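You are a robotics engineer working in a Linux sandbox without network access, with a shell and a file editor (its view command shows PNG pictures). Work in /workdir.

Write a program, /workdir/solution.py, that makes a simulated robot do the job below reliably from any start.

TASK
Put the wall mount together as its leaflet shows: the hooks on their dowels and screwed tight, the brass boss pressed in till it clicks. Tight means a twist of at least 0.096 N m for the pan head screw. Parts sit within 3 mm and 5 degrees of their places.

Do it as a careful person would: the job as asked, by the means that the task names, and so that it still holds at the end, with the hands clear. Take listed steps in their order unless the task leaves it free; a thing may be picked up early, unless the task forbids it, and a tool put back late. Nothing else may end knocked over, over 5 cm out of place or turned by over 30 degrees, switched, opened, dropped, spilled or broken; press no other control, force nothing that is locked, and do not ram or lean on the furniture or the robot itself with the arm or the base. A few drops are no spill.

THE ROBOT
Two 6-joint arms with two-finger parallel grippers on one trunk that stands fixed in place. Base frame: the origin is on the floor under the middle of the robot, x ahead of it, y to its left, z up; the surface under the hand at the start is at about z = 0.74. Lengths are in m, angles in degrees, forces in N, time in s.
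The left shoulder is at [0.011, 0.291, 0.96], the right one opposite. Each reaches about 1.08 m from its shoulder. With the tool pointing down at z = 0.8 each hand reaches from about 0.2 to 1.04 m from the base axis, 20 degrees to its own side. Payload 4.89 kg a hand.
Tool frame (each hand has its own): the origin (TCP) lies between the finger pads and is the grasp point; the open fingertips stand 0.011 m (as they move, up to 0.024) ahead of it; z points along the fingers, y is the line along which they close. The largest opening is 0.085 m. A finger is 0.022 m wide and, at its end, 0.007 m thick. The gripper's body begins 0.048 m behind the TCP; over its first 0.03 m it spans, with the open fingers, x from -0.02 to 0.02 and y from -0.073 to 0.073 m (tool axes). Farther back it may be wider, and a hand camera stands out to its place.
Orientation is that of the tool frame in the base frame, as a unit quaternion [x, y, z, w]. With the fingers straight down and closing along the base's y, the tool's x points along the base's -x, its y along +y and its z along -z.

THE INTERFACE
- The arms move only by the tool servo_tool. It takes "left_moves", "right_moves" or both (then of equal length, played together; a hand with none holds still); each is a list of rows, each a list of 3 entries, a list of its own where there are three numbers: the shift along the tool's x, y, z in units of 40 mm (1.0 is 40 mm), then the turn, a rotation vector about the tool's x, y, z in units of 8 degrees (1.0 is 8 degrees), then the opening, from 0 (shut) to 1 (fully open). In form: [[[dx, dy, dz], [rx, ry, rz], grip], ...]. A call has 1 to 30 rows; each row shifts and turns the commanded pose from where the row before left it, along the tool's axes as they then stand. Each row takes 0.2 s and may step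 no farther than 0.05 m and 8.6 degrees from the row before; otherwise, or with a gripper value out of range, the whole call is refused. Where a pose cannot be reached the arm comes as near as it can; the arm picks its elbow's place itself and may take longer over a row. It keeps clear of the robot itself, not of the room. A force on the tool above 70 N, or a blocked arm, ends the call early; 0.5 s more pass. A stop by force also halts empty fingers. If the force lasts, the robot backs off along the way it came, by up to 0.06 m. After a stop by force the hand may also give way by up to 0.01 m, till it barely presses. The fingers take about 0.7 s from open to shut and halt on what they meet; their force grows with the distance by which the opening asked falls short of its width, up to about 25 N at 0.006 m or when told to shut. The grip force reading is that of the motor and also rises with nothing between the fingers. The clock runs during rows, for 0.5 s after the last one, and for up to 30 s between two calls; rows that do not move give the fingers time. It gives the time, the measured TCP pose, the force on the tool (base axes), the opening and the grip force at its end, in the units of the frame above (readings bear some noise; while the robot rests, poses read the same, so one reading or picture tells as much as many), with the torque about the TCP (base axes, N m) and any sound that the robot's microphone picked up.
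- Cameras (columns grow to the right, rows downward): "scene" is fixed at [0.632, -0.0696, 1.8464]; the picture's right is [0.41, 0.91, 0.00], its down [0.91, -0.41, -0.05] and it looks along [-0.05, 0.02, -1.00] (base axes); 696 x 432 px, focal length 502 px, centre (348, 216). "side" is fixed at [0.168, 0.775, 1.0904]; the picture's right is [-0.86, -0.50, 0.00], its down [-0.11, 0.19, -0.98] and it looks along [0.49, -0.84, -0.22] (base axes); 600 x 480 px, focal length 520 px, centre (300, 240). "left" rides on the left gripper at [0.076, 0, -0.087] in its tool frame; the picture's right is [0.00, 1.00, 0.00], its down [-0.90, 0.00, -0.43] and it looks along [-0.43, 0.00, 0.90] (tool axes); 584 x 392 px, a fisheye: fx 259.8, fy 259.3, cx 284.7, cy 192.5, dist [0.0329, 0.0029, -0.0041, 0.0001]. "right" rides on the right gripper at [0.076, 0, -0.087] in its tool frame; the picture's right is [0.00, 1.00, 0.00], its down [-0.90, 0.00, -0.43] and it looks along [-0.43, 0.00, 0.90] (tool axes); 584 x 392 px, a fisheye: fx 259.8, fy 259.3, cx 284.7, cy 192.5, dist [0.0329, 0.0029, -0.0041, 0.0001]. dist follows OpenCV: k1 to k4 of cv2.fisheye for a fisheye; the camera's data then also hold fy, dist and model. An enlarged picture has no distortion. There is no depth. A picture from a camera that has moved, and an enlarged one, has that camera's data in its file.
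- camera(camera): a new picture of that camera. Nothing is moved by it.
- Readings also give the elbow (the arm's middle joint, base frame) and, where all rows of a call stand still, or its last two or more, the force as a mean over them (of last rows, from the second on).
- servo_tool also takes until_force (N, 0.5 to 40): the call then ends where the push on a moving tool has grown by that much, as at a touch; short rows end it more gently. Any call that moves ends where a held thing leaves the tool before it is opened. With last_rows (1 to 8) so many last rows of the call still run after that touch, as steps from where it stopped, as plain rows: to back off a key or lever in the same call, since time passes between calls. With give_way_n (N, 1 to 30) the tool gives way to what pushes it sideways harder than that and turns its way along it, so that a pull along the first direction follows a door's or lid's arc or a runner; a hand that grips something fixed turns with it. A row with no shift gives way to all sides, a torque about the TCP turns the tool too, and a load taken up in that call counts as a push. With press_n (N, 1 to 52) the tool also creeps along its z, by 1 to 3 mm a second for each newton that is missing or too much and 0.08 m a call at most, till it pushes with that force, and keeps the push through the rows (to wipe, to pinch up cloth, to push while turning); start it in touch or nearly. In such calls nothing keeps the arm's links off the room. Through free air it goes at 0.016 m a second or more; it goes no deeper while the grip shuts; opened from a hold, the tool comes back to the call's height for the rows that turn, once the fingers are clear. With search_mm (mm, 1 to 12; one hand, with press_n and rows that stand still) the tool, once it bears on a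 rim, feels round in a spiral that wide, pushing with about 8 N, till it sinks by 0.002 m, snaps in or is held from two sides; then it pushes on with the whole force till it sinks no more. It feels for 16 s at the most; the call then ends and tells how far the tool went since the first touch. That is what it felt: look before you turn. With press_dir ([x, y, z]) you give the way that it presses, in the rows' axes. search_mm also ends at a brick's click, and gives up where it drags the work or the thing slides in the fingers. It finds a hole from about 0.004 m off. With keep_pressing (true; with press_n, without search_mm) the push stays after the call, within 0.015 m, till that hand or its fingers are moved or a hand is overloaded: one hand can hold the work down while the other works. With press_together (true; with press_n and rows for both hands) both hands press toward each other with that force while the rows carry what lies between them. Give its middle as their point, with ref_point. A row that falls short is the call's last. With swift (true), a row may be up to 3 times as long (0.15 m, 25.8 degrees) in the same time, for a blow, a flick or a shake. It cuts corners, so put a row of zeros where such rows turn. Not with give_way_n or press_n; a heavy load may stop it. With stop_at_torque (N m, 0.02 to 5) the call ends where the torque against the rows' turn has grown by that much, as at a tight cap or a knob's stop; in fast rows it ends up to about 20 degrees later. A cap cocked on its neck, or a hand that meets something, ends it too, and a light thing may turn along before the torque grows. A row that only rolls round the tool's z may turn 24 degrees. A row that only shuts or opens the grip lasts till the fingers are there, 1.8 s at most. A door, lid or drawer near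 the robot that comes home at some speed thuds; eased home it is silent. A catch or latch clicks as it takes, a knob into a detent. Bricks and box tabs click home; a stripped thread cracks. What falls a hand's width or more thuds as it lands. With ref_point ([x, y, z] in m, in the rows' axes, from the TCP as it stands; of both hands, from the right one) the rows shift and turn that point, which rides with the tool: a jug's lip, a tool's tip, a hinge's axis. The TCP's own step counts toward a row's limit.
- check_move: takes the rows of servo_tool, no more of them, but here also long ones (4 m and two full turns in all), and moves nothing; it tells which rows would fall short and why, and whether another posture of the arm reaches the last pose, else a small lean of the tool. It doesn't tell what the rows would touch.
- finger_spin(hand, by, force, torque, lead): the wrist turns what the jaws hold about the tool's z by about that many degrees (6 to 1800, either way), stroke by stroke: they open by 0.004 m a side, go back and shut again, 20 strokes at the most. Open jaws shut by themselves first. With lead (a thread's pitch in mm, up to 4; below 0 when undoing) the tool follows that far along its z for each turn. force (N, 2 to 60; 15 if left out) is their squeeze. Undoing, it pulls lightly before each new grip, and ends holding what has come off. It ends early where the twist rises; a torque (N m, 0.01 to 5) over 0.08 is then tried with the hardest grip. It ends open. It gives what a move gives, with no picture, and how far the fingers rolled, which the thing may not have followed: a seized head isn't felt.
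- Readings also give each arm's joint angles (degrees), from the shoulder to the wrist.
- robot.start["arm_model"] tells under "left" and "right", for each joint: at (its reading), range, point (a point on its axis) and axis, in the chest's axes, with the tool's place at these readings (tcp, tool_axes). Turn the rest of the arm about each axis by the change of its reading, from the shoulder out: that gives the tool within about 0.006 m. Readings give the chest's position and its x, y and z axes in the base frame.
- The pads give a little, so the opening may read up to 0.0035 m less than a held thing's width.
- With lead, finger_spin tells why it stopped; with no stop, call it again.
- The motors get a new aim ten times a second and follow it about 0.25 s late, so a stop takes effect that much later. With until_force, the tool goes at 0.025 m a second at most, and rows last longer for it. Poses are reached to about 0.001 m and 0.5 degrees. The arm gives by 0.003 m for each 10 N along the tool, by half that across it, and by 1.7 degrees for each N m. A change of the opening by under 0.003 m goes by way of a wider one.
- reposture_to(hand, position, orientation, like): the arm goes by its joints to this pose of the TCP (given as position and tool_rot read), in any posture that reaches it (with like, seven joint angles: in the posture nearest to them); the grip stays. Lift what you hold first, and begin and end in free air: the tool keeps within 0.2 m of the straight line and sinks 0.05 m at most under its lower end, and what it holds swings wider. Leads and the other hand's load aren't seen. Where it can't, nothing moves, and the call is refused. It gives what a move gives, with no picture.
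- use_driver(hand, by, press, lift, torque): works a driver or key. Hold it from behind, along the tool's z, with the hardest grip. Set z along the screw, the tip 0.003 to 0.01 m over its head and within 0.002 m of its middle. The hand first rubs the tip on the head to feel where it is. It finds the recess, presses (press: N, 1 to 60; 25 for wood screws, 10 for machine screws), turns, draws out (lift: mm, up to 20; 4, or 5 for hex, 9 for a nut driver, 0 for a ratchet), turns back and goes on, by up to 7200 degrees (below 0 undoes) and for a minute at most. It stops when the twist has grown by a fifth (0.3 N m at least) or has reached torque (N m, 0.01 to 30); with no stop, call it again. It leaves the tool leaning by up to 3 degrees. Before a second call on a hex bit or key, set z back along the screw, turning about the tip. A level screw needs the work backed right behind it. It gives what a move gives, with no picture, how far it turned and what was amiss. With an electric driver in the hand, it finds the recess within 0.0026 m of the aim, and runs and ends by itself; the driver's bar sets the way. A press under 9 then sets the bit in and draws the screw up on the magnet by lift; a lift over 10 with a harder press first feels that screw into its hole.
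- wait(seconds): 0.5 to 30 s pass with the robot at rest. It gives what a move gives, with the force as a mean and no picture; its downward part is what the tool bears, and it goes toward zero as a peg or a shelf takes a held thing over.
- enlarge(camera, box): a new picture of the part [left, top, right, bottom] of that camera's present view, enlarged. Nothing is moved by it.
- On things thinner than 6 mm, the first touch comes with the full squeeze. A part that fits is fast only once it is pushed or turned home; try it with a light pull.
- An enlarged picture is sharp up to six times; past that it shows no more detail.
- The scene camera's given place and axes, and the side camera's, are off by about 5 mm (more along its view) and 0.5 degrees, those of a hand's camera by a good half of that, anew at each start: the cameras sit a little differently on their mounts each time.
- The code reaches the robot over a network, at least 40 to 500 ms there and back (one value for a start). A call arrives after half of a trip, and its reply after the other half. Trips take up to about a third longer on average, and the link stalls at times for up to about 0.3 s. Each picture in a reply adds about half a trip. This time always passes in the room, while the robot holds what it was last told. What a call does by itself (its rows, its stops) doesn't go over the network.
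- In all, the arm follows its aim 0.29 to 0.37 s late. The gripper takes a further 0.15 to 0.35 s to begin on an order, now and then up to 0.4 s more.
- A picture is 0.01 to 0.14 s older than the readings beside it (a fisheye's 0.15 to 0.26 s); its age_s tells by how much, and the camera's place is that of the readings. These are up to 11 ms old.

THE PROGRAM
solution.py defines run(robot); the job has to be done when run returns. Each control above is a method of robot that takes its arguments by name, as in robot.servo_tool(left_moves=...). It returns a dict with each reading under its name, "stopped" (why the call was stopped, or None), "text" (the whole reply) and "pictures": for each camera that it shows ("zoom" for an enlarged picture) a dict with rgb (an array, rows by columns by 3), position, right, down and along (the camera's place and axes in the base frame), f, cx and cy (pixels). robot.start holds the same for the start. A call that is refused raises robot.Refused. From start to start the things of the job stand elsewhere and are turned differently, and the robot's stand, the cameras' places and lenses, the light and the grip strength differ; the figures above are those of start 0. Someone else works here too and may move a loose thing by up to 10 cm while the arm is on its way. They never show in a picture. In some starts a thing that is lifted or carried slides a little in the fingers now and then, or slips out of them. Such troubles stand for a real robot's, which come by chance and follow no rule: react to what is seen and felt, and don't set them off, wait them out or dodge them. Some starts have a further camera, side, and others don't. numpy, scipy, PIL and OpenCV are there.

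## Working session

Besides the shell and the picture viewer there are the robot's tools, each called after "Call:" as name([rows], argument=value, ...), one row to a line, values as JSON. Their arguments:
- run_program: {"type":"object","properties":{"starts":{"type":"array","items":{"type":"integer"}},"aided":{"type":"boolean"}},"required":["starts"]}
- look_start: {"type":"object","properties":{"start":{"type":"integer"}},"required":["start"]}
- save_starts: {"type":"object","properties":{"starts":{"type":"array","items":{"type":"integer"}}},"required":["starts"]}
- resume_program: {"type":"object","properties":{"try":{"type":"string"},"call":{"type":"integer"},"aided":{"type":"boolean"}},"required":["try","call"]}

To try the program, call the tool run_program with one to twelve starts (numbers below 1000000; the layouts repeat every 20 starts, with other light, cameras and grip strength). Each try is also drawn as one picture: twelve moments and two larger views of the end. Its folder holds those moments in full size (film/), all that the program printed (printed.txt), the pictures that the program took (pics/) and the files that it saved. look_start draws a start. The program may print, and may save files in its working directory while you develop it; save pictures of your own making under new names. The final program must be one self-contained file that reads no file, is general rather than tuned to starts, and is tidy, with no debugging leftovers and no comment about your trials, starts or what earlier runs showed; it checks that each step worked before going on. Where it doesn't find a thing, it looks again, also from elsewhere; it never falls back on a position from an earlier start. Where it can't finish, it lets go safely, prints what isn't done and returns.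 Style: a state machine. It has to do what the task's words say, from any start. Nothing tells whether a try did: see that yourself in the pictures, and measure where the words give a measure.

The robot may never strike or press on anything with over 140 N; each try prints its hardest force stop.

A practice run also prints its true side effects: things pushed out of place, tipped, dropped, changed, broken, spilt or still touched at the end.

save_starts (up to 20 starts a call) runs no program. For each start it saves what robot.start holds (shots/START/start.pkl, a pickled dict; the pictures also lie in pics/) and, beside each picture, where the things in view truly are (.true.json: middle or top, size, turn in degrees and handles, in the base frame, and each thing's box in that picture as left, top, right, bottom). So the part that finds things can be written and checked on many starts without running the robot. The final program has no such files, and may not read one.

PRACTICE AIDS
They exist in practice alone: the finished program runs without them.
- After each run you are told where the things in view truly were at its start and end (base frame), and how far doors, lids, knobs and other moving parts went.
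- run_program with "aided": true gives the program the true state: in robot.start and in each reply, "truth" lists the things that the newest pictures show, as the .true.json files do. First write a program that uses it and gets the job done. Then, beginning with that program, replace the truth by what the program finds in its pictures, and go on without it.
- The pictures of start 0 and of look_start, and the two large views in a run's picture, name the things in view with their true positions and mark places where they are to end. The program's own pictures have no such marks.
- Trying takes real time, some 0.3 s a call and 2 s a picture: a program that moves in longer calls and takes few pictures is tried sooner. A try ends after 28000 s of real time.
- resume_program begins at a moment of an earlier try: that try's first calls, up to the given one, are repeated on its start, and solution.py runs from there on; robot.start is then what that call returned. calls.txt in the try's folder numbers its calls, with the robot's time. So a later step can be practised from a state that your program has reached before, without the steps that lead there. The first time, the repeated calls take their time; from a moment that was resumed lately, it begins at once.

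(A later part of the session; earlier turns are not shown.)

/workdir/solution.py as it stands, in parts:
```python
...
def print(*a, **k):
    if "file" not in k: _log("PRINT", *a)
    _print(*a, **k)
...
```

```bash
cd /workdir && for s in 0 1; do echo "=== $s"; awk '/== DRIVE/{f=1} f' runs/010_start$s/log.txt | grep time_s | cut -c1-1500 | head -3; done; for s in 2 4; do echo "=== $s"; awk '/== DRIVE/{f=1} f' runs/010_start$s/log.txt | grep -v time_s | grep -v "  err" | sed 's/{"[a-z]* joints allow[^}]*}//' | cut -c1-330 | head -90; done
```

```text
=== 0
 375.1 time_s: 375.1 | left_position: [0.7588, 0.1739, 0.9568] | left_tool_rot: [0.835, 0.485, -0.225, 0.127] | left_wrist_force: [-0.3, 0.1, 0.2] | left_ft_torque: [0.0, 0.05, 0.01] | left_grip_width: 0.0849 | left_finger_force: 0.1 | left_joint angles: [0.6, 41.6, 0.0, 60.7, 86.4, 64.3, -122.8] | left_elbow: [0.3398, 0.4099, 1.2779] | right_position: [0.6702, 0.0219, 0.9391] | right_tool_rot: [0.816, 0.578, 0.003, 0.006] | right_wrist_force: [-0.5, 0.7, -0.1] | right_ft_torque: [0.01, -0.01, -0.03] | right_grip_width: 0.0279 | right_finger_force: 24.9 | right_joint angles: [25.8, 38.5, 0.0, 68.2, 107.2, 90.5, 135.2] | right_elbow: [0.2972, -0.2988, 1.2925] | chest position: [-0.0001, -0.0001, 0.96] | chest axes: [[1.0, 0.0, 0.0], [0.0, 1.0, 0.0], [0.0, 0.0, 1.0]] | turned: 684.0
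 427.1 time_s: 427.1 | left_position: [0.7588, 0.174, 0.9568] | left_tool_rot: [0.835, 0.485, -0.225, 0.127] | left_wrist_force: [0.0, -0.2, 0.4] | left_ft_torque: [-0.01, -0.02, -0.04] | left_grip_width: 0.0849 | left_finger_force: 0.0 | left_joint angles: [0.6, 41.6, 0.0, 60.7, 86.4, 64.3, -122.8] | left_elbow: [0.3398, 0.4099, 1.2779] | right_position: [0.669, 0.0214, 0.9344] | right_tool_rot: [0.821, 0.571, 0.004, 0.003] | right_wrist_force: [-0.1, 0.5, -1.2] | right_ft_torque: [0.0, 0.01, -0.02] | right_grip_width: 0.0279 | right_finger_force: 24.7 | right_joint angles: [25.8, 38.4, 0.0, 69.1, 108.1, 90.3, 136.1] | right_elbow: [0.2927, -0.2991, 1.2934] | chest position: [-0.0001, -0.0001, 0.96] | chest axes: [[1.0, 0.0, 0.0], [0.0, 1.0, 0.0], [0.0, 0.0, 1.0]] | turned: 919.0
 455.8 time_s: 455.8 | left_position: [0.7589, 0.1741, 0.9568] | left_tool_rot: [0.835, 0.485, -0.224, 0.128] | left_wrist_force: [-0.1, 0.1, -0.3] | left_ft_torque: [0.0, 0.03, 0.02] | left_grip_width: 0.0849 | left_finger_force: 0.1 | left_joint angles: [0.6, 41.6, 0.0, 60.7, 86.4, 64.3, -122.8] | left_elbow: [0.3398, 0.4099, 1.2779] | right_position: [0.6705, 0.0211, 0.9264] | right_tool_rot: [0.347, 0.938, 0.002, 0.017] | right_wrist_force: [0.4, 0.6, -0.8] | right_ft_torque: [0.04, 0.01, 0.01] | right_grip_width: 0.0274 | right_finger_force: 24.8 | right_joint angles: [26.0, 38.5, 0.0, 70.4, 110.4, 91.2, 66.6] | right_elbow: [0.2934, -0.2986, 1.2934] | chest position: [0.0, -0.0, 0.96] | chest axes: [[1.0, 0.0, -0.0001], [0.0, 1.0, -0.0001], [0.0001, 0.0001, 1.0]] | turned: 485.0 | stopped: the twist has grown
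=== 1
 446.0 time_s: 446.0 | left_position: [0.7513, 0.1219, 0.9591] | left_tool_rot: [0.836, 0.483, -0.227, 0.128] | left_wrist_force: [-0.6, -0.3, 0.6] | left_ft_torque: [0.0, 0.01, 0.0] | left_grip_width: 0.0847 | left_finger_force: 0.1 | left_joint angles: [4.5, 42.3, 0.0, 59.7, 87.5, 63.1, -118.9] | left_elbow: [0.3436, 0.391, 1.2724] | right_position: [0.6687, -0.0283, 0.9402] | right_tool_rot: [0.854, 0.52, 0.002, 0.006] | right_wrist_force: [-0.4, 0.5, -0.8] | right_ft_torque: [0.02, -0.02, -0.01] | right_grip_width: 0.0278 | right_finger_force: 26.9 | right_joint angles: [22.3, 34.5, 0.0, 74.7, 109.4, 90.6, 139.7] | right_elbow: [0.2802, -0.3228, 1.3106] | chest position: [-0.0, 0.0001, 0.9598] | chest axes: [[1.0, 0.0, 0.0], [0.0, 1.0, 0.0], [0.0, 0.0, 1.0]] | turned: 664.0
 500.0 time_s: 500.0 | left_position: [0.7513, 0.1219, 0.9592] | left_tool_rot: [0.836, 0.483, -0.227, 0.128] | left_wrist_force: [0.7, -0.5, 0.3] | left_ft_torque: [0.0, 0.02, -0.01] | left_grip_width: 0.0847 | left_finger_force: 0.0 | left_joint angles: [4.5, 42.3, 0.0, 59.7, 87.5, 63.1, -118.9] | left_elbow: [0.3436, 0.391, 1.2724] | right_position: [0.6688, -0.029, 0.9359] | right_tool_rot: [0.843, 0.537, -0.002, 0.005] | right_wrist_force: [0.9, -0.4, -1.3] | right_ft_torque: [0.01, -0.01, 0.02] | right_grip_width: 0.0278 | right_finger_force: 26.8 | right_joint angles: [22.2, 34.8, 0.0, 74.7, 109.4, 90.6, 137.2] | right_elbow: [0.282, -0.3203, 1.3077] | chest position: [-0.0, 0.0001, 0.9598] | chest axes: [[1.0, 0.0, 0.0], [0.0, 1.0, 0.0], [0.0, 0.0, 1.0]] | turned: 907.0
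 529.1 time_s: 529.1 | left_position: [0.7516, 0.122, 0.9594] | left_tool_rot: [0.836, 0.483, -0.227, 0.128] | left_wrist_force: [0.1, 0.0, 0.2] | left_ft_torque: [0.01, 0.03, 0.0] | left_grip_width: 0.0847 | left_finger_force: 0.0 | left_joint angles: [4.5, 42.3, 0.0, 59.6, 87.5, 63.1, -118.9] | left_elbow: [0.3436, 0.391, 1.2724] | right_position: [0.6689, -0.0287, 0.9272] | right_tool_rot: [0.57, 0.822, 0.002, 0.02] | right_wrist_force: [0.3, 0.4, -0.3] | right_ft_torque: [-0.02, -0.13, -0.04] | right_grip_width: 0.0278 | right_finger_force: 27.0 | right_joint angles: [22.6, 34.7, 0.0, 76.7, 112.8, 91.8, 92.1] | right_elbow: [0.2806, -0.3156, 1.3102] | chest position: [-0.0, 0.0001, 0.9598] | chest axes: [[1.0, 0.0001, 0.0001], [-0.0001, 1.0, 0.0], [-0.0001, 0.0, 1.0]] | turned: 507.0 | stopped: the twist has grown
=== 2
 305.7 == DRIVE tighten the left screw
 308.4     #188 servo_ r n2  at [-41.8  73.3 177.9] F[ 0.4  0.  -1.1] w27.9 
 309.6     #189 servo_ r n2  at [-41.8  73.3 177.6] F[ 0.5  0.1 -0.4] w27.9 
 369.2     #190 use_dr r n0 {'hand': 'right', 'by': 7200, 'press': 10, 'lift': 4, 'torque': 0.2} at [-43.7  72.9 169. ] F[-0.2  0.3 -1.3] w27.9 {'turned': 714.0}
 421.2     #191 use_dr r n0 {'hand': 'right', 'by': 7200, 'press': 10, 'lift': 4, 'torque': 0.2} at [-42.9  72.1 163.2] F[ 0.   0.  -0.7] w27.9 {'turned': 910.0}
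 442.6     #192 use_dr r n0 {'hand': 'right', 'by': 7200, 'press': 10, 'lift': 4, 'torque': 0.2} at [-42.2  72.7 157.3] F[ 0.4 -0.5  1.3] w27.9 {'stopped': 'the twist has grown', 'turned': 285.0}
 444.2     #193 servo_ r n4  at [-42.   71.7 178. ] F[ 0.2  0.  -0.5] w27.9 
 444.2 truth [('dowel', [3.0, 72.0, 1.0], 101.0, 0), ('hook', [-12.0, -71.0, 37.0], -90.0, 0), ('dowel', [3.0, -71.0, 1.0], 33.0, 0), ('hook', [-12.0, 72.0, 37.0], -90.0, 0), ('screw', [-41.0, 73.0, 3.0], 130.0, 0), ('screw', [-41.0, -71.0, 14.0], -86.0, 0), ('boss', [-21.0, -313.0, -8.0], 146.0, 0), ('screwdriver', [-41.0, 72.0
 444.2 == NEXT_STEP tighten the left screw
 444.2 grasp right cost 29 lean 0 spin 0 short 0 [  64.72 -328.34   66.88]
 444.2 == AIM tighten the right screw
 448.0     #194 servo_ r n13  at [-40.2 -82.8 188.7] F[-0.8  0.1 -0.1] w27.9 
 448.0     pic 64 right f1197
 448.0     pic 65 left f1393
 448.0       fit find SCREW [64] 0.66 seen 1.00 at [-42.57 -71.39  -0.  ] d [-1.61 -0.2   0.  ] dr [0. 0. 0.]
 448.0       mark 64 (array([-1.61, -0.2 ,  0.  ]), array([-42.68, -71.52,  28.  ]))
 448.0       fit find SCREW [65] 0.55 seen 1.00 at [-41.43 -71.15  -0.  ] d [-0.47  0.04  0.  ] dr [0. 0. 0.]
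 448.0       mark 65 (array([-0.47,  0.04,  0.  ]), array([-41.53, -71.29,  28.  ]))
 448.0       fit fit_held DRIVER [64, 65] 0.60 seen 0.59 at [-42.41 -83.06  45.07] d [-1.86  1.05  0.99] dr [ 0.35  0.86 -0.06]
 448.0 truth [('dowel', [3.0, 72.0, 1.0], 101.0, 0), ('hook', [-12.0, -71.0, 37.0], -90.0, 0), ('dowel', [3.0, -71.0, 1.0], 33.0, 0), ('hook', [-12.0, 72.0, 37.0], -90.0, 0), ('screw', [-41.0, 73.0, 3.0], 130.0, 0), ('screw', [-41.0, -71.0, 14.0], -86.0, 0), ('boss', [-21.0, -313.0, -8.0], 146.0, 0), ('screwdriver', [-40.0, -83.
 448.0 == DRIVE tighten the right screw
 450.5     #197 servo_ r n2  at [-41.5 -71.8 176. ] F[ 0.4  0.1 -0.8] w27.9 
 451.7     #198 servo_ r n2  at [-42.5 -72.  177.1] F[ 0.   0.2 -0.4] w27.9 
 513.4     #199 use_dr r n0 {'hand': 'right', 'by': 7200, 'press': 10, 'lift': 4, 'torque': 0.2} at [-45.9 -70.8 169.5] F[ 0.5  0.5 -0.5] w27.9 {'turned': 473.0}
 567.1     #200 use_dr r n0 {'hand': 'right', 'by': 7200, 'press': 10, 'lift': 4, 'torque': 0.2} at [-44.7 -71.4 164.1] F[-0.9 -0.1 -1.4] w27.9 {'turned': 995.0}
 603.7     #201 use_dr r n0 {'hand': 'right', 'by': 7200, 'press': 10, 'lift': 4, 'torque': 0.2} at [-44.3 -70.2 156.9] F[1.  0.8 1.2] w27.9 {'stopped': 'the twist has grown', 'turned': 549.0}
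 605.3     #202 servo_ r n4  at [-44.3 -70.4 176.8] F[ 0.3 -0.5 -0.7] w27.9 
 605.3 truth [('dowel', [6.0, 72.0, 1.0], 100.0, 0), ('hook', [-12.0, -72.0, 37.0], -91.0, 0), ('dowel', [4.0, -72.0, 1.0], 33.0, 0), ('hook', [-10.0, 72.0, 37.0], -91.0, 0), ('screw', [-39.0, 72.0, 3.0], 130.0, 0), ('screw', [-41.0, -72.0, 3.0], -105.0, 0), ('boss', [-21.0, -313.0, -8.0], 146.0, 0), ('screwdriver', [-43.0, -71.
 605.3 == NEXT_STEP tighten the right screw
 605.3 grasp right cost 39 lean 1 spin 0 short 0 [  64.72 -328.34   66.88]
 605.3 == AIM put the screwdriver back
 608.9     #203 servo_ r n12  at [  68.  -341.1  191.5] F[-1.1  0.5 -0.5] w27.9 
 611.9     #204 servo_ l n10  at [  22.7 -163.8  202.8] F[ 0.  -0.1 -0.6] w85.3 
 611.9     pic 66 right f1188
 611.9     pic 67 left f1510
 611.9       mark 66 (array([-0.59,  0.47,  0.  ]), array([  64.09, -328.93,   31.88]))
 611.9       mark 67 (array([-0.19,  0.53,  0.  ]), array([  64.49, -328.87,   31.88]))
 611.9       fit fit_held DRIVER [66, 67] 0.52 seen 0.51 at [  66.33 -342.5    48.44] d [-1.08 -1.07 -0.32] dr [-0.66  0.55 -0.28]
 611.9 truth [('dowel', [6.0, 72.0, 1.0], 100.0, 0), ('hook', [-12.0, -72.0, 37.0], -91.0, 0), ('dowel', [4.0, -72.0, 1.0], 33.0, 0), ('hook', [-10.0, 72.0, 37.0], -91.0, 0), ('screw', [-39.0, 72.0, 3.0], 130.0, 0), ('screw', [-41.0, -72.0, 3.0], -105.0, 0), ('boss', [-21.0, -313.0, -8.0], 146.0, 0), ('screwdriver', [68.0, -341.
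 611.9 == INSERT put the screwdriver back
 614.0     #207 servo_ r n2  at [  68.6 -328.2  179. ] F[0.2 0.8 0.3] w27.9 
 615.2     #208 servo_ r n2  at [  63.1 -328.5  179. ] F[ 0.2  0.2 -1.1] w27.9 
 616.4     #209 servo_ r n2  at [  63.5 -329.5  178.5] F[ 0.3 -0.4 -0.5] w27.9 
 618.6     #210 servo_ r n7 {'until_force': 3} at [  63.9 -330.1  172.2] F[ 0.2  0.4 -0.7] w27.9 
 624.4     #211 servo_ r n25 {'until_force': 4} at [  63.2 -329.1  125.1] F[-0.4  0.4  1.3] w27.9 
 624.4 == RELEASE put the screwdriver back
 626.0     #212 servo_ r n1  at [  62.3 -329.5  124.1] F[ 0.6  0.  -0.7] w38.3 
 628.2     #213 servo_ r n7  at [  61.9 -328.8  194.3] F[ 0.5  0.2 -0.6] w38.3 
 628.2     pic 68 right f538
 628.2     pic 69 left f830
 628.2       fit check DRIVER [68, 69] 0.70 seen 0.81 at [  64.22 -329.05  -18.01] d [ 0.13 -0.12  0.11] dr [-0.38  0.87 -0.  ]
 628.2       fit check DRIVER [68, 69] 0.70 seen 0.81 at [  64.22 -329.04  -18.01] d [ 0.13 -0.11 -3.89] dr [-0.38  0.87 -0.  ]
 628.2       fit check DRIVER [68, 69] 0.49 seen 0.82 at [  64.89 -329.08  -15.79] d [ 0.81 -0.14 -5.67] dr [-0.38  0.14  0.  ]
 628.2       fit check DRIVER [68, 69] 0.14 seen 0.83 at [  64.49 -328.52  -11.38] d [ 0.4   0.41 -5.26] dr [-0.15  0.57  0.  ]
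 628.2 truth [('dowel', [6.0, 72.0, 1.0], 100.0, 0), ('hook', [-12.0, -72.0, 37.0], -91.0, 0), ('dowel', [4.0, -72.0, 1.0], 33.0, 0), ('hook', [-10.0, 72.0, 37.0], -91.0, 0), ('screw', [-39.0, 72.0, 3.0], 130.0, 0), ('screw', [-41.0, -72.0, 3.0], -105.0, 0), ('boss', [-21.0, -313.0, -8.0], 146.0, 0), ('screwdriver', [66.0, -328.
 628.2 == NEXT_STEP put the screwdriver back
 628.2 grasp right cost 20 lean 0 spin 300 short 0 [ -22.64 -313.57   -8.32]
 628.2 == APPROACH press in the boss
 636.1     #216 servo_ l n18  at [-341.3  528.5  310.4] F[-0.6 -0.3  0.1] w85.3 
 638.1     #217 servo_ r n6  at [ -23.8 -314.    60.7] F[-0.3 -0.1  0.9] w47.8 
 638.1     pic 70 right f371
 638.1       fit refit BOSS [70] 0.79 seen 1.00 at [ -21.66 -313.3   -18.12] d [0.98 0.28 0.  ] dr [0. 0. 0.]
 638.1     pic 71 right f1523
 638.1       fit refit BOSS [71] 0.85 seen 1.00 at [ -21.76 -313.32  -18.12] d [0.88 0.25 0.  ] dr [0. 0. 0.]
 638.1 == PICK press in the boss
 640.2     #220 servo_ r n2  at [ -22.7 -313.8   47. ] F[ 0.2 -0.9 -0.2] w47.8 
 641.4     #221 servo_ r n2  at [ -22.  -313.7   47.1] F[ 0.   0.1 -0.4] w47.8 
 643.8     #222 servo_ r n8 {'until_force': 5} at [ -22.6 -313.6   15. ] F[-0.3 -0.1  0. ] w47.8 
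 645.9     #223 servo_ r n1  at [ -22.6 -313.7   15.1] F[-0.1 -0.2 -0.4] w35.0 
 647.5     #224 servo_ r n4  at [ -22.8 -313.8   27.5] F[ 0.5 -0.6 -0.9] w35.0 
 647.5 == AIM press in the boss
 652.5     #225 servo_ r n18  at [ -3.6 -14.9  49.3] F[-0.9 -0.2 -0.6] w35.0 
 655.9     #226 servo_ l n11  at [-189.7  114.2  204.3] F[ 0.6 -0.5 -0.6] w85.3 
 655.9     pic 72 right f996
 655.9     pic 73 left f1515
 655.9       mark 72 (array([-0.2 , -0.98,  0.  ]), array([-12.87,  -0.41,   0.58]))
 655.9       mark 73 None
 655.9       fit fit_held BOSS [72, 73] 0.46 seen 0.78 at [ -2.82 -15.64  15.8 ] d [ 0.21  0.12 -0.49] dr [ 4.42 -0.22 -0.06]
 655.9       fit fit_held BOSS [72, 73] 0.32 seen 0.79 at [ -3.72 -13.82  15.43] d [-0.7   1.94  3.15] dr [ 6.69  3.16 -0.08]
 655.9       fit fit_held BOSS [72, 73] 0.62 seen 0.77 at [ -3.43 -17.73  16.48] d [-0.39 -1.98 -3.8 ] dr [-1.41  0.71  0.04]
 655.9 truth [('dowel', [6.0, 72.0, 1.0], 100.0, 0), ('hook', [-12.0, -72.0, 37.0], -91.0, 0), ('dowel', [4.0, -72.0, 1.0], 33.0, 0), ('hook', [-10.0, 72.0, 37.0], -91.0, 0), ('screw', [-39.0, 72.0, 3.0], 130.0, 0), ('screw', [-41.0, -72.0, 3.0], -105.0, 0), ('boss', [-3.0, -16.0, 27.0], 86.0, 1), ('plaque', [0.0, 0.0, -9.0], -9
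 655.9 == INSERT press in the boss
 659.0     #229 servo_ r n3  at [-13.5   1.   36.1] F[ 0.3 -0.1 -0.7] w35.0 
 660.1     #230 servo_ r n2  at [-12.3   1.2  37. ] F[ 0.2 -0.4 -0.6] w35.0 
 661.3     #231 servo_ r n2  at [-13.8   2.1  37.6] F[ 0.3 -0.1 -0.7] w35.0 
 662.6     #232 servo_ r n2  at [-13.5   1.2  37. ] F[ 0.2  0.8 -0.4] w35.0 
 664.5     #233 servo_ r n7 {'until_force': 3} at [-13.2   1.   32.5] F[ 0.7 -1.6 -0.8] w35.0 {'stopped': "stopped in row 7 (right hand): the force on the tool changed by as much as was asked; the commanded pose now lies on the row's line, as far along as the tool got", "right joints allow a turn about the tool's z of": [90.0, -
 665.7     #234 servo_ r n2  at [-13.3   1.   36.6] F[-0.8 -0.2 -0.4] w35.0 
 666.9     #235 servo_ r n2  at [-13.3   1.   36.6] F[ 0.4  0.  -0.6] w35.0 
 669.1     #236 servo_ r n7 {'until_force': 3} at [-13.    1.   30.4] F[ 0.9 -0.2 -1.1] w35.0 
=== 4
 285.1 == DRIVE tighten the left screw
 287.5     #175 servo_ r n2  at [-38.3  73.3 176.7] F[ 0.3  0.6 -0.6] w28.0 
 288.7     #176 servo_ r n2  at [-39.4  72.8 177.3] F[-0.7 -0.1 -0.8] w28.0 
 289.8     #177 servo_ r n2  at [-39.7  72.1 177.1] F[-0.9  0.1 -0.9] w28.0 
 351.2     #178 use_dr r n0 {'hand': 'right', 'by': 7200, 'press': 10, 'lift': 4, 'torque': 0.2} at [-43.4  70.7 170.3] F[-0.7 -0.6 -0.8] w28.0 {'turned': 633.0}
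 399.2     #179 use_dr r n0 {'hand': 'right', 'by': 7200, 'press': 10, 'lift': 4, 'torque': 0.2} at [-43.3  70.3 165.9] F[-0.5 -0.1 -2. ] w28.0 {'turned': 969.0}
 445.6     #180 use_dr r n0 {'hand': 'right', 'by': 7200, 'press': 10, 'lift': 4, 'torque': 0.2} at [-42.   70.7 160.5] F[ 1.  -1.1  0.5] w27.6 {'stopped': 'the twist has grown', 'turned': 467.0}
 447.1     #181 servo_ r n4  at [-42.   70.4 180.3] F[-0.2  0.  -0.7] w27.6 
 447.1 truth [('dowel', [3.0, 72.0, 2.0], 56.0, 0), ('hook', [-12.0, -73.0, 38.0], -90.0, 0), ('dowel', [3.0, -72.0, 2.0], -93.0, 0), ('hook', [-12.0, 72.0, 38.0], -90.0, 0), ('screw', [-41.0, -72.0, 15.0], 1.0, 0), ('screw', [-41.0, 72.0, 4.0], -74.0, 0), ('boss', [-104.0, 31.0, -7.0], 89.0, 0), ('screwdriver', [-42.0, 72.0, 12
 447.1 == NEXT_STEP tighten the left screw
 447.1 grasp right cost 20 lean 1 spin 0 short 0 [  65.31 -328.28   67.05]
 447.1 == AIM tighten the right screw
 451.8     #182 servo_ l n17  at [-40.6 530.8 311.5] F[ 0.2 -0.1 -0.7] w85.5 
 456.2     #183 servo_ r n18  at [-39.1 -84.2 188.4] F[-0.5  0.5 -0.7] w27.6 
 460.7     #184 servo_ l n17  at [ 44.2  78.6 200.4] F[-0.5  0.2 -0.4] w84.7 
 460.7     pic 61 right f1194
 460.7     pic 62 left f1511
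 460.7       fit find SCREW [61] 0.67 seen 1.00 at [-41.73 -72.04  -0.01] d [-0.52  0.14  0.  ] dr [0. 0. 0.]
 460.7       mark 61 (array([-0.52,  0.14,  0.  ]), array([-41.76, -71.76,  27.99]))
 460.7       fit find SCREW [62] 0.61 seen 1.00 at [-41.63 -72.38  -0.01] d [-0.42 -0.21  0.  ] dr [0. 0. 0.]
 460.7       mark 62 (array([-0.42, -0.21,  0.  ]), array([-41.66, -72.11,  27.99]))
 460.7       fit fit_held DRIVER [61, 62] 0.56 seen 0.54 at [-42.47 -82.86  41.87] d [-1.53  1.24 -2.63] dr [ 0.38  0.58 -0.37]
 460.7 truth [('dowel', [3.0, 72.0, 2.0], 56.0, 0), ('hook', [-12.0, -73.0, 38.0], -90.0, 0), ('dowel', [3.0, -72.0, 2.0], -93.0, 0), ('hook', [-12.0, 72.0, 38.0], -90.0, 0), ('screw', [-41.0, -72.0, 15.0], 1.0, 0), ('screw', [-41.0, 72.0, 4.0], -74.0, 0), ('boss', [-104.0, 31.0, -7.0], 89.0, 0), ('screwdriver', [-41.0, -84.0, 1
 460.7 == DRIVE tighten the right screw
 463.1     #187 servo_ r n2  at [-40.2 -71.8 179.4] F[-0.3 -0.1 -1.3] w27.6 
 527.0     #188 use_dr r n0 {'hand': 'right', 'by': 7200, 'press': 10, 'lift': 4, 'torque': 0.2} at [-45.3 -72.6 172. ] F[-0.8  0.3 -0.7] w27.6 {'turned': 955.0}
 573.4     #189 use_dr r n0 {'hand': 'right', 'by': 7200, 'press': 10, 'lift': 4, 'torque': 0.2} at [-45.  -73.  174.4] F[ 0.8  0.2 -0.7] w27.6 {'turned': 413.0}
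 601.9     #190 use_dr r n0 {'hand': 'right', 'by': 7200, 'press': 10, 'lift': 4, 'torque': 0.2} at [-44.  -72.1 166.1] F[ 0.5 -0.3 -0.7] w27.6 {'stopped': 'the twist has grown', 'turned': 460.0}
 603.5     #191 servo_ r n4  at [-43.9 -72.4 186.1] F[-0.6  0.1 -2.1] w27.6 
 603.5 truth [('dowel', [4.0, 71.0, 2.0], 56.0, 0), ('hook', [-12.0, -73.0, 38.0], -90.0, 0), ('dowel', [4.0, -73.0, 2.0], -93.0, 0), ('hook', [-12.0, 71.0, 38.0], -90.0, 0), ('screw', [-41.0, -73.0, 4.0], -17.0, 0), ('screw', [-41.0, 71.0, 4.0], -74.0, 0), ('boss', [-104.0, 31.0, -7.0], 89.0, 0), ('screwdriver', [-44.0, -72.0, 
 603.5 == NEXT_STEP tighten the right screw
 603.5 grasp right cost 26 lean 1 spin 0 short 0 [  65.31 -328.28   67.05]
 603.5 == AIM put the screwdriver back
 606.9     #192 servo_ r n11  at [  67.4 -342.2  194.9] F[-0.2  0.6 -1.4] w27.6 
 609.3     #193 servo_ l n7  at [ 150.2 -179.4  204.2] F[-0.5 -0.6 -0.1] w84.6 
 609.3     pic 63 right f1206
 609.3     pic 64 left f1510
 609.3       mark 63 (array([-0.93,  0.6 ,  0.  ]), array([  64.76, -329.34,   32.05]))
 609.3       mark 64 (array([-1.03,  0.51,  0.  ]), array([  64.66, -329.43,   32.05]))
 609.3       fit fit_held DRIVER [63, 64] 0.33 seen 0.55 at [  64.21 -342.04   45.87] d [-1.48  0.01 -2.56] dr [ 0.09  0.51 -0.2 ]
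 609.3       fit fit_held DRIVER [63, 64] 0.56 seen 0.58 at [  63.99 -342.09   40.42] d [-1.78 -0.02 -4.01] dr [ 0.05  0.79 -0.97]
 609.3 truth [('dowel', [4.0, 71.0, 2.0], 56.0, 0), ('hook', [-12.0, -73.0, 38.0], -90.0, 0), ('dowel', [4.0, -73.0, 2.0], -93.0, 0), ('hook', [-12.0, 71.0, 38.0], -90.0, 0), ('screw', [-41.0, -73.0, 4.0], -17.0, 0), ('screw', [-41.0, 71.0, 4.0], -74.0, 0), ('boss', [-104.0, 31.0, -7.0], 89.0, 0), ('screwdriver', [65.0, -342.0, 
 609.3 == INSERT put the screwdriver back
 611.6     #196 servo_ r n2  at [  66.7 -330.7  189.9] F[ 0.2  0.2 -0.7] w27.6 
 612.7     #197 servo_ r n2  at [  66.4 -329.4  189.7] F[ 0.3  0.  -1.4] w27.6 
 613.9     #198 servo_ r n2  at [  65.9 -330.3  189.7] F[0.4 0.3 0. ] w27.6 
 615.0     #199 servo_ r n2  at [  65.4 -329.1  190.2] F[ 0.4 -0.2 -0.2] w27.6 
 616.2     #200 servo_ r n2  at [  66.5 -328.8  189.4] F[ 0.6  0.3 -1. ] w27.6 
 618.4     #201 servo_ r n7 {'until_force': 3} at [  67.2 -329.1  182.3] F[-0.4 -0.2 -0.8] w27.6 
 624.1     #202 servo_ r n25 {'until_force': 4} at [  66.1 -329.3  136. ] F[-0.2  0.  -0.7] w27.6 {'stopped': "stopped in row 25 (right hand): the force on the tool changed by as much as was asked; the commanded pose now lies on the row's line, as far along as the tool got", "right joints allow a turn about the tool's z of": [18
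 624.1 == RELEASE put the screwdriver back
 625.4     #203 servo_ r n1  at [  66.1 -329.3  136. ] F[ 1.  -0.5 -0.6] w38.5 
 627.6     #204 servo_ r n7  at [  66.7 -328.6  206.1] F[-0.5 -0.4 -0.4] w38.5 
 627.6     pic 65 right f556
 627.6     pic 66 left f836
 627.6       fit check DRIVER [65, 66] 0.77 seen 0.83 at [  64.9  -329.44  -17.98] d [ 0.14 -0.1  -0.03] dr [-0.78 -0.62  0.  ]
 627.6       fit check DRIVER [65, 66] 0.77 seen 0.83 at [  64.9  -329.44  -17.98] d [ 0.15 -0.1  -4.03] dr [-0.78 -0.62 -0.  ]
 627.6       fit check DRIVER [65, 66] 0.64 seen 0.83 at [  65.06 -329.19  -16.89] d [ 0.3   0.15 -6.95] dr [-0.64 -0.77 -0.  ]
 627.6       fit check DRIVER [65, 66] 0.18 seen 0.87 at [  65.19 -328.41   -2.31] d [0.43 0.94 3.63] dr [-0.4  -0.83  0.  ]
 627.6 truth [('dowel', [4.0, 71.0, 2.0], 56.0, 0), ('hook', [-12.0, -73.0, 38.0], -90.0, 0), ('dowel', [4.0, -73.0, 2.0], -93.0, 0), ('hook', [-12.0, 71.0, 38.0], -90.0, 0), ('screw', [-41.0, -73.0, 4.0], -17.0, 0), ('screw', [-41.0, 71.0, 4.0], -74.0, 0), ('boss', [-104.0, 31.0, -7.0], 89.0, 0), ('screwdriver', [64.0, -329.0, 
 627.6 == NEXT_STEP put the screwdriver back
 627.6 grasp right cost 15 lean 0 spin 300 short 0 [-104.9    30.46   -8.15]
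 627.6 == APPROACH press in the boss
 634.1     #207 servo_ l n17  at [-41.7 529.5 310.9] F[0.5 0.8 0.4] w85.0 
 636.9     #208 servo_ r n10  at [-106.9   30.8   58.9] F[-0.4  0.5  0.4] w47.9 
 636.9     pic 67 right f366
 636.9     pic 68 right f1523
 636.9       fit refit BOSS [67] 0.84 seen 1.00 at [-131.43   88.45  -17.95] d [ 1.47 -1.02  0.  ] dr [0. 0. 0.]
 636.9       fit refit BOSS [67] 0.28 seen 1.00 at [-132.77   84.04  -17.95] d [0.12 3.57 0.  ] dr [0. 0. 0.]
 636.9     pic 69 right f1320
 636.9     pic 70 right f1340
 636.9 == NEXT_STEP press in the boss
 636.9 grasp right cost 15 lean 0 spin 300 short 0 [-104.9    30.46   -8.15]
 636.9 == SEARCH press in the boss
 641.8     #213 servo_ r n5  at [-105.5   31.9  245.4] F[0.  0.5 0.6] w85.1 
 641.8     pic 71 right f565
 641.8       fit refit BOSS [71] 0.77 seen 1.00 at [-139.19  103.8   -17.95] d [-0.29 -0.66  0.  ] dr [0. 0. 0.]
 641.8       fit refit BOSS [71] 0.39 seen 1.00 at [-142.33   93.88  -14.98] d [-0.62  3.29  0.  ] dr [-0.   0.   1.6]
 641.8       fit refit BOSS [71] 0.38 seen 1.00 at [-127.77  103.18  -14.98] d [-3.49  1.72  0.  ] dr [-0.    0.    6.96]
 641.8       fit refit BOSS [71] 0.41 seen 1.00 at [-149.19  107.9   -14.98] d [3.57 0.63 0.  ] dr [ 0.    0.   -4.06]
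 641.8     pic 72 right f1191
 641.8       fit refit BOSS [72] 0.90 seen 1.00 at [-139.25  103.79  -17.95] d [-0.05 -0.01  0.  ] dr [0. 0. 0.]
 641.8 parts [('dowel', [4.0, -72.0, 1.0], 2), ('dowel', [4.0, 72.0, 1.0], 0), ('hook', [-12.0, -72.0, 38.0], 0), ('hook', [-12.0, 72.0, 38.0], 1), ('screw', [-41.0, 73.0, 1.0], 1), ('screw', [-41.0, -72.0, 1.0], 1), ('screwdriver', [64.0, -328.0, 67.0], 1), ('boss', [-139.0, 104.0, -8.0], 0)]
 641.8 cpu 3.2
 641.8 == NEXT_STEP press in the boss
 641.8 grasp left cost 15 lean 0 spin 300 short 0 [-139.25  103.79   -8.15]
 641.8 == APPROACH press in the boss
 649.0     #216 servo_ r n11  at [ -41.  -429.6  314.1] F[ 0.4  1.  -0.3] w85.1 
 652.1     #217 servo_ l n12  at [-139.4  104.    58.4] F[-0.1  0.5  0.6] w46.8 
 652.1     pic 73 left f364
```

```bash
cd /workdir && for s in 2 4; do echo "=== $s"; awk '/== RELEASE press/{f=1} f' runs/010_start$s/log.txt | grep -v time_s | grep -v "  err" | sed 's/,* *"[a-z]* joints allow[^}]*}//' | cut -c1-400 | head -40; done; ls runs/010_start2; tail -5 runs/010_start2/calls.txt | cut -c1-300; cat runs/010_start2/printed.txt
```

```text
=== 2
 670.7 == RELEASE press in the boss
 672.1     #238 servo_ r n1  at [-13.    1.4  27.2] F[ 0.3  0.7 -0.5] w47.6 {
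 673.9     #239 servo_ r n5  at [-13.5   2.3  71.1] F[-0.1  0.6  0.7] w47.6 {
 673.9     pic 74 right f1517
 673.9     pic 75 left f1517
 673.9       fit check BOSS [74, 75] 0.76 seen 1.00 at [-12.96   0.28  -5.74] d [-0.09  0.69  1.68] dr [-0.14  0.37  0.  ]
 673.9       fit check BOSS [74, 75] 0.77 seen 1.00 at [-12.86   0.25  -5.67] d [ 0.01  0.67 -2.25] dr [-0.26  0.06 -0.  ]
 673.9       fit check BOSS [74, 75] 0.16 seen 1.00 at [-13.48   1.11   0.08] d [-0.61  1.52 -0.5 ] dr [ 3.13  3.39 -0.  ]
 673.9 truth [('dowel', [6.0, 72.0, 1.0], 100.0, 0), ('hook', [-12.0, -71.0, 37.0], -91.0, 0), ('dowel', [4.0, -72.0, 1.0], 33.0, 0), ('hook', [-10.0, 72.0, 37.0], -91.0, 0), ('screw', [-39.0, 73.0, 3.0], 130.0, 0), ('screw', [-41.0, -71.0, 3.0], -105.0, 0), ('boss', [-12.0, 1.0, 4.0], 86.0, 0), ('plaque', [0.0, 0.0, -9.0], -91.0, 0), ('screwdriver', [66.0, -328.0, 67.0], -86.0, 1)]
 673.9 == PRESS press in the boss
 677.6     #242 servo_ r n1  at [-13.5   2.3  71. ] F[0.  0.5 0.3] w0.2 {
 678.8     #243 servo_ r n2  at [-12.3   0.   54.6] F[-0.2  0.   0.6] w0.2 {
 680.0     #244 servo_ r n2  at [-13.2   0.2  43.5] F[ 0.   0.2 -0.4] w0.2 {
 681.2     #245 servo_ r n2  at [-13.2  -0.2  42.4] F[-0.1 -0.2  0.1] w0.2 {
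 685.2     #246 servo_ r n19 {'until_force': 35} at [-12.3  -0.5  37.3] F[ 0.3 -1.   3.1] w0.2 {'stopped': "stopped in row 17 (right hand): the force on the tool changed by as much as was asked; the commanded pose now lies on the row's line, as far along as the tool got"
 687.2     #247 servo_ r n6  at [-12.5  -0.3  77.2] F[-0.1 -0.6 -1.3] w0.2 {
 689.0     #248 servo_ r n1  at [-12.7  -0.3  77.4] F[ 0.1  0.5 -0.3] w50.4 {
 689.0     pic 76 right f1523
 689.0     pic 77 left f1515
 689.0       fit check BOSS [76, 77] 0.72 seen 1.00 at [-12.71  -0.38  -7.16] d [0.16 0.04 0.25] dr [-0.66  0.11  0.  ]
 689.0       fit check BOSS [76, 77] 0.72 seen 1.00 at [-12.72  -0.38  -7.16] d [ 0.15  0.03 -3.74] dr [-0.68  0.12 -0.  ]
 689.0       fit check BOSS [76, 77] 0.15 seen 0.98 at [-13.08   0.15  -0.98] d [-0.21  0.57 -1.57] dr [1.28 2.24 0.  ]
 689.0 truth [('dowel', [6.0, 72.0, 1.0], 100.0, 0), ('hook', [-12.0, -71.0, 37.0], -91.0, 0), ('dowel', [4.0, -72.0, 1.0], 33.0, 0), ('hook', [-10.0, 72.0, 37.0], -91.0, 0), ('screw', [-39.0, 73.0, 3.0], 130.0, 0), ('screw', [-41.0, -71.0, 3.0], -105.0, 0), ('boss', [-12.0, 0.0, 3.0], 86.0, 0), ('plaque', [0.0, 0.0, -9.0], -91.0, 0), ('screwdriver', [66.0, -328.0, 67.0], -86.0, 1)]
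 689.0 == NEXT_STEP press in the boss
 689.0 grasp right cost 20 lean 2 spin 300 short 0 [-12.7   -0.27   2.64]
 689.0 == FINISH press in the boss
 693.5     #251 servo_ l n11  at [-342.8  525.3  309.4] F[ 0.1 -0.3 -0.2] w85.3 {
 697.3     #252 servo_ r n14  at [-342.1 -430.   311.5] F[-0.4  0.3 -0.2] w50.4 {
=== 4
 707.3 == RELEASE press in the boss
 708.7     #259 servo_ l n1  at [-13.5  -0.1  27.2] F[ 0.2 -0.6  0. ] w47.0 {
 710.4     #260 servo_ l n5  at [-12.7  -0.7  71.7] F[-0.1 -0.5  0. ] w47.0 {
 710.4     pic 79 left f1523
 710.4     pic 80 right f1513
 710.4       fit check BOSS [79, 80] 0.69 seen 1.00 at [-14.22  -0.53  -6.3 ] d [-0.92  0.1   0.95] dr [ 0.07  0.5  -0.  ]
 710.4       fit check BOSS [79, 80] 0.69 seen 1.00 at [-14.22  -0.53  -6.3 ] d [-0.92  0.1  -3.05] dr [0.07 0.51 0.  ]
 710.4       fit check BOSS [79, 80] 0.15 seen 0.99 at [-14.64   0.72  -0.3 ] d [-1.34  1.35 -1.05] dr [ 0.47  3.47 -0.  ]
 710.4 truth [('dowel', [3.0, 71.0, 2.0], 56.0, 0), ('hook', [-12.0, -73.0, 38.0], -90.0, 0), ('dowel', [3.0, -73.0, 2.0], -93.0, 0), ('hook', [-12.0, 71.0, 38.0], -90.0, 0), ('screw', [-41.0, -73.0, 4.0], -17.0, 0), ('screw', [-41.0, 71.0, 4.0], -73.0, 0), ('boss', [-13.0, -1.0, 4.0], 17.0, 0), ('plaque', [-1.0, -1.0, -8.0], -90.0, 0), ('screwdriver', [64.0, -329.0, 68.0], -79.0, 1)]
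 710.4 == PRESS press in the boss
 714.1     #263 servo_ l n1  at [-12.8  -0.6  71.6] F[ 0.   1.  -0.1] w0.0 {
 715.2     #264 servo_ l n2  at [-12.9  -0.7  54.8] F[-0.7  0.5 -0.3] w0.0 {
 716.4     #265 servo_ l n2  at [-13.9  -0.3  43. ] F[-0.4  0.1 -0.3] w0.0 {
 717.6     #266 servo_ l n2  at [-12.9  -0.6  42.1] F[ 0.2  0.  -0.3] w0.0 {
 721.2     #267 servo_ l n19 {'until_force': 35} at [-12.5  -0.6  38.5] F[ 0.  -0.1  1.5] w0.0 {'stopped': "stopped in row 15 (left hand): the force on the tool changed by as much as was asked; the commanded pose now lies on the row's line, as far along as the tool got"
 723.2     #268 servo_ l n6  at [-12.9  -0.9  76.8] F[0.2 0.6 0.3] w0.0 {
 724.8     #269 servo_ l n1  at [-12.9  -0.9  76.8] F[-1.2  0.4 -0.3] w49.4 {
 724.8     pic 81 left f1523
 724.8     pic 82 right f1513
 724.8       fit check BOSS [81, 82] 0.73 seen 1.00 at [-14.16  -0.67  -6.15] d [-0.86 -0.03  1.09] dr [ 0.15  0.57 -0.  ]
 724.8       fit check BOSS [81, 82] 0.72 seen 1.00 at [-14.17  -0.67  -6.15] d [-0.86 -0.04 -2.9 ] dr [0.15 0.59 0.  ]
 724.8       fit check BOSS [81, 82] 0.16 seen 0.99 at [-14.65   0.73  -0.13] d [-1.35  1.36 -0.88] dr [0.98 3.81 0.  ]
 724.8 truth [('dowel', [3.0, 71.0, 2.0], 56.0, 0), ('hook', [-12.0, -73.0, 38.0], -90.0, 0), ('dowel', [3.0, -73.0, 2.0], -93.0, 0), ('hook', [-12.0, 71.0, 38.0], -90.0, 0), ('screw', [-41.0, -73.0, 4.0], -17.0, 0), ('screw', [-41.0, 71.0, 4.0], -73.0, 0), ('boss', [-13.0, -1.0, 4.0], 17.0, 0), ('plaque', [-1.0, -1.0, -8.0], -90.0, 0), ('screwdriver', [64.0, -329.0, 68.0], -79.0, 1)]
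 724.8 == NEXT_STEP press in the boss
 724.8 grasp left cost 15 lean 1 spin 300 short 0 [-14.07  -0.69   3.65]
 724.8 == FINISH press in the boss
 730.3     #272 servo_ l n14  at [-42.2 529.1 311.6] F[-0.4  0.2 -1.3] w49.4 {
 733.4     #273 servo_ r n11  at [ -42.3 -428.9  314.3] F[ 0.  -1.  -0.4] w85.1 {
calls.txt
film
film.png
fits.pkl
log.txt
pics
printed.txt
solution.py
v
248 689.0 s servo_tool
249 689.2 s enlarge
250 689.4 s enlarge
251 693.5 s servo_tool
252 697.3 s servo_tool
time 697.3 pics 77
```

View /workdir/runs/010_start2/film.png

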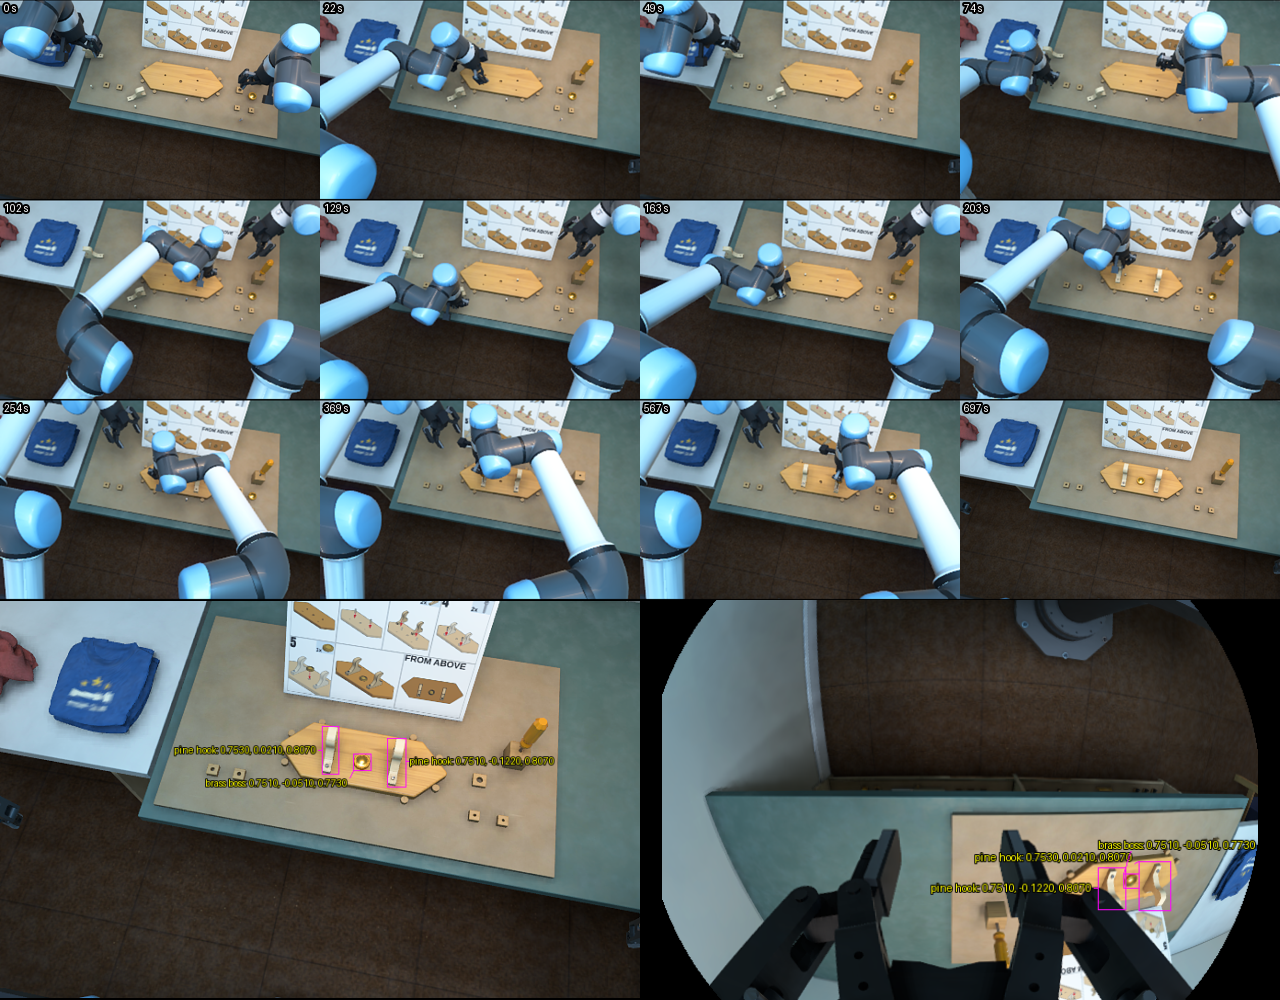

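```bash
cd /workdir && grep -h "until_force': 35" runs/010_start*/log.txt | cut -c1-700; grep -il "click\|sound\|heard" runs/*/log.txt runs/*/printed.txt; grep -ih "click\|sound\|heard" runs/*/log.txt runs/*/printed.txt | cut -c1-600 | head -10; ls start0 start0/pics
```

```text
 685.2     #246 servo_ r n19 {'until_force': 35} at [-12.3  -0.5  37.3] F[ 0.3 -1.   3.1] w0.2 {'stopped': "stopped in row 17 (right hand): the force on the tool changed by as much as was asked; the commanded pose now lies on the row's line, as far along as the tool got", "right joints allow a turn about the tool's z of": [90.0, -250.0], 'heard': 'snap', 'stopped in row 17 (right hand)': "the force on the tool changed by as much as was asked; the commanded pose now lies on the row's line, as far along as the tool got"}
 721.2     #267 servo_ l n19 {'until_force': 35} at [-12.5  -0.6  38.5] F[ 0.  -0.1  1.5] w0.0 {'stopped': "stopped in row 15 (left hand): the force on the tool changed by as much as was asked; the commanded pose now lies on the row's line, as far along as the tool got", "left joints allow a turn about the tool's z of": [150.0, -190.0], 'stopped in row 15 (left hand)': "the force on the tool changed by as much as was asked; the commanded pose now lies on the row's line, as far along as the tool got"}
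runs/010_start2/log.txt
runs/010_start4/log.txt
 685.2     #246 servo_ r n19 {'until_force': 35} at [-12.3  -0.5  37.3] F[ 0.3 -1.   3.1] w0.2 {'stopped': "stopped in row 17 (right hand): the force on the tool changed by as much as was asked; the commanded pose now lies on the row's line, as far along as the tool got", "right joints allow a turn about the tool's z of": [90.0, -250.0], 'heard': 'snap', 'stopped in row 17 (right hand)': "the force on the tool changed by as much as was asked; the commanded pose now lies on the row's line, as far along as the tool got"}
 707.3     #258 servo_ l n4 {'until_force': 4} at [-13.7  -0.2  25.8] F[ 0.5 -1.2 -2. ] w35.4 {'stopped': "stopped in row 4 (left hand): the force on the tool changed by as much as was asked; the commanded pose now lies on the row's line, as far along as the tool got", "left joints allow a turn about the tool's z of": [150.0, -190.0], 'heard': 'snap', 'stopped in row 4 (left hand)': "the force on the tool changed by as much as was asked; the commanded pose now lies on the row's line, as far along as the tool got"}
start0:
pics

start0/pics:
000_left.json
000_left.png
000_right.json
000_right.png
000_scene.json
000_scene.png
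000_side.json
000_side.png
```

```bash
cd /workdir && cat > e9.py <<'EOF'
import numpy as np
from scipy.spatial.transform import Rotation as R
np.set_printoptions(precision=3, suppress=True, linewidth=250)
def run(robot):
    def show(tag, o):
        z = R.from_quat(o["right_tool_rot"]).as_matrix()
        print(tag, "p", (np.array(o["right_position"]) * 1e3).round(1), "z", np.degrees(z[:2, 2]).round(1), "h %.1f" % np.degrees(np.arctan2(z[1, 0], z[0, 0])), "F", o["right_wrist_force"], "T", o["right_ft_torque"], o.get("heard", ""), o["stopped"] or "" if "stopped" in o else "")
    def truth():
        o = robot.camera(camera="left")
        print("   ", [(t["name"].split()[-1], (np.array(t["centre"]) * 1e3).round().tolist(), t["yaw"], t["tilt"]) for t in o["truth"] if t["name"].split()[-1] in ("screw", "plaque", "screwdriver")])
    def step(dz=0, rz=0):
        o = robot.servo_tool(right_moves=[[[0, 0, -dz / 40], [0, 0, rz / 8], 0]] + [[[0, 0, 0], [0, 0, 0], 0]] * 8)
        show("dz %g rz %g" % (dz, rz), o)
    show("start", robot.start); truth()
    show("wait", robot.wait(seconds=3))
    for k in range(8):
        step(dz=1)
    truth()
    for rz in (-2, -2, -2, 2, 2):
        step(rz=rz)
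    truth()
EOF
cp e9.py solution.py
```

```text
(no output)
```

Call:
resume_program(try="010_start1", call=235, aided=true)

```text
start 1: the program ran to its end; ended at 565 s after 17 calls; force stops 0; side effects: mount driver is still touched; picture: runs/011_start1/film.png
truly, at the start (base frame, m): beech dowel middle [0.543, 0.192, 0.767], turned 67.0 degrees; pine hook middle [0.537, 0.043, 0.788], turned -55.0 degrees; beech dowel middle [0.822, 0.121, 0.767], turned 145.0 degrees; pine hook middle [0.72, 0.184, 0.788], turned -115.0 degrees; pan head screw middle [0.598, -0.113, 0.766], turned 126.0 degrees; pan head screw middle [0.785, -0.313, 0.766], turned 17.0 degrees; brass boss middle [0.53, -0.2, 0.762], turned 9.0 degrees; amber screwdriver middle [0.778, -0.429, 0.837], turned -90.0 degrees; pointed oiled plaque middle [0.713, -0.1, 0.761], turned -90.0 degrees
truly, at the end (base frame, m): beech dowel middle [0.717, -0.171, 0.771], turned 56.0 degrees; pine hook middle [0.702, -0.17, 0.807], turned -92.0 degrees; beech dowel middle [0.741, 0.006, 0.775], turned 72.0 degrees; pine hook middle [0.703, -0.026, 0.807], turned -127.0 degrees; pan head screw middle [0.598, -0.113, 0.766], turned 126.0 degrees; pan head screw middle [0.785, -0.313, 0.766], turned 17.0 degrees; brass boss middle [0.53, -0.2, 0.762], turned 9.0 degrees; amber screwdriver middle [0.682, -0.029, 0.864], turned -114.0 degrees; pointed oiled plaque middle [0.713, -0.099, 0.761], turned -90.0 degrees; wall mount project board middle [0.788, -0.1, 0.771], turned -90.0 degrees; wall mount leaflet middle [0.95, -0.1, 0.885], turned -90.0 degrees
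start p [683.1 -29.4 923.2] z [0.9 0.6] h 153.8 F [0.0, 0.5, 0.9] T [0.11, 0.14, -0.01]  the bit has found no recess
    [('screw', [598.0, -113.0, 766.0], 126.0, 0), ('screw', [785.0, -313.0, 766.0], 17.0, 0), ('screwdriver', [682.0, -28.0, 856.0], -116.0, 3), ('plaque', [713.0, -99.0, 761.0], -90.0, 0)]
wait p [683.5 -29.3 923.2] z [0.7 0.4] h 153.6 F [-0.7, 0.9, -0.7] T [0.0, 0.02, 0.01]  
dz 1 rz 0 p [683.6 -29.3 924.3] z [0.8 0.4] h 153.6 F [0.3, 0.3, -0.6] T [-0.01, 0.01, -0.01]  
dz 1 rz 0 p [683.6 -29.3 926.1] z [0.8 0.4] h 153.6 F [1.2, 0.1, -0.4] T [0.02, -0.02, 0.01]  
dz 1 rz 0 p [684.4 -29.2 926.9] z [0.8 0.4] h 153.6 F [0.1, -0.3, -1.4] T [0.0, 0.03, 0.02]  
dz 1 rz 0 p [684.5 -29.2 927.6] z [0.8 0.4] h 153.6 F [0.2, 0.3, -1.5] T [-0.03, -0.01, 0.04]  
dz 1 rz 0 p [684.5 -29.1 928.5] z [0.8 0.4] h 153.6 F [0.8, 0.4, -0.8] T [-0.01, 0.01, 0.01]  
dz 1 rz 0 p [684.5 -29.1 929.1] z [0.8 0.4] h 153.6 F [0.4, 0.0, -0.4] T [0.0, 0.04, 0.01]  
dz 1 rz 0 p [684.4 -29.1 929.8] z [0.8 0.4] h 153.6 F [-0.2, 0.2, -1.3] T [-0.01, 0.0, 0.0]  
dz 1 rz 0 p [684.3 -28.9 931.2] z [0.8 0.4] h 153.6 F [0.6, 0.3, -1.0] T [-0.01, -0.03, 0.0]  
    [('screw', [598.0, -113.0, 766.0], 126.0, 0), ('screw', [785.0, -313.0, 766.0], 17.0, 0), ('screwdriver', [683.0, -28.0, 864.0], -117.0, 3), ('plaque', [713.0, -99.0, 761.0], -90.0, 0)]
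dz 0 rz -2 p [684.3 -28.9 931. ] z [0.8 0.4] h 155.3 F [-0.9, -0.1, -0.8] T [-0.03, 0.0, 0.0]  
dz 0 rz -2 p [684.4 -28.9 930.7] z [0.8 0.4] h 157.5 F [-0.1, 0.4, -0.6] T [-0.01, 0.0, 0.0]  
dz 0 rz -2 p [683.4 -29.2 930.6] z [0.8 0.4] h 159.6 F [-0.1, 0.9, -0.7] T [-0.01, 0.02, -0.02]  
dz 0 rz 2 p [683.4 -29.2 930.9] z [0.8 0.4] h 157.5 F [-0.3, 0.6, -0.9] T [0.04, -0.01, -0.01]  
dz 0 rz 2 p [683.9 -30.1 931.5] z [0.8 0.4] h 155.8 F [0.1, 0.3, -0.3] T [0.0, -0.01, 0.03]  
    [('screw', [598.0, -113.0, 766.0], 126.0, 0), ('screw', [785.0, -313.0, 766.0], 17.0, 0), ('screwdriver', [682.0, -29.0, 864.0], -114.0, 3), ('plaque', [713.0, -99.0, 761.0], -90.0, 0)]
```

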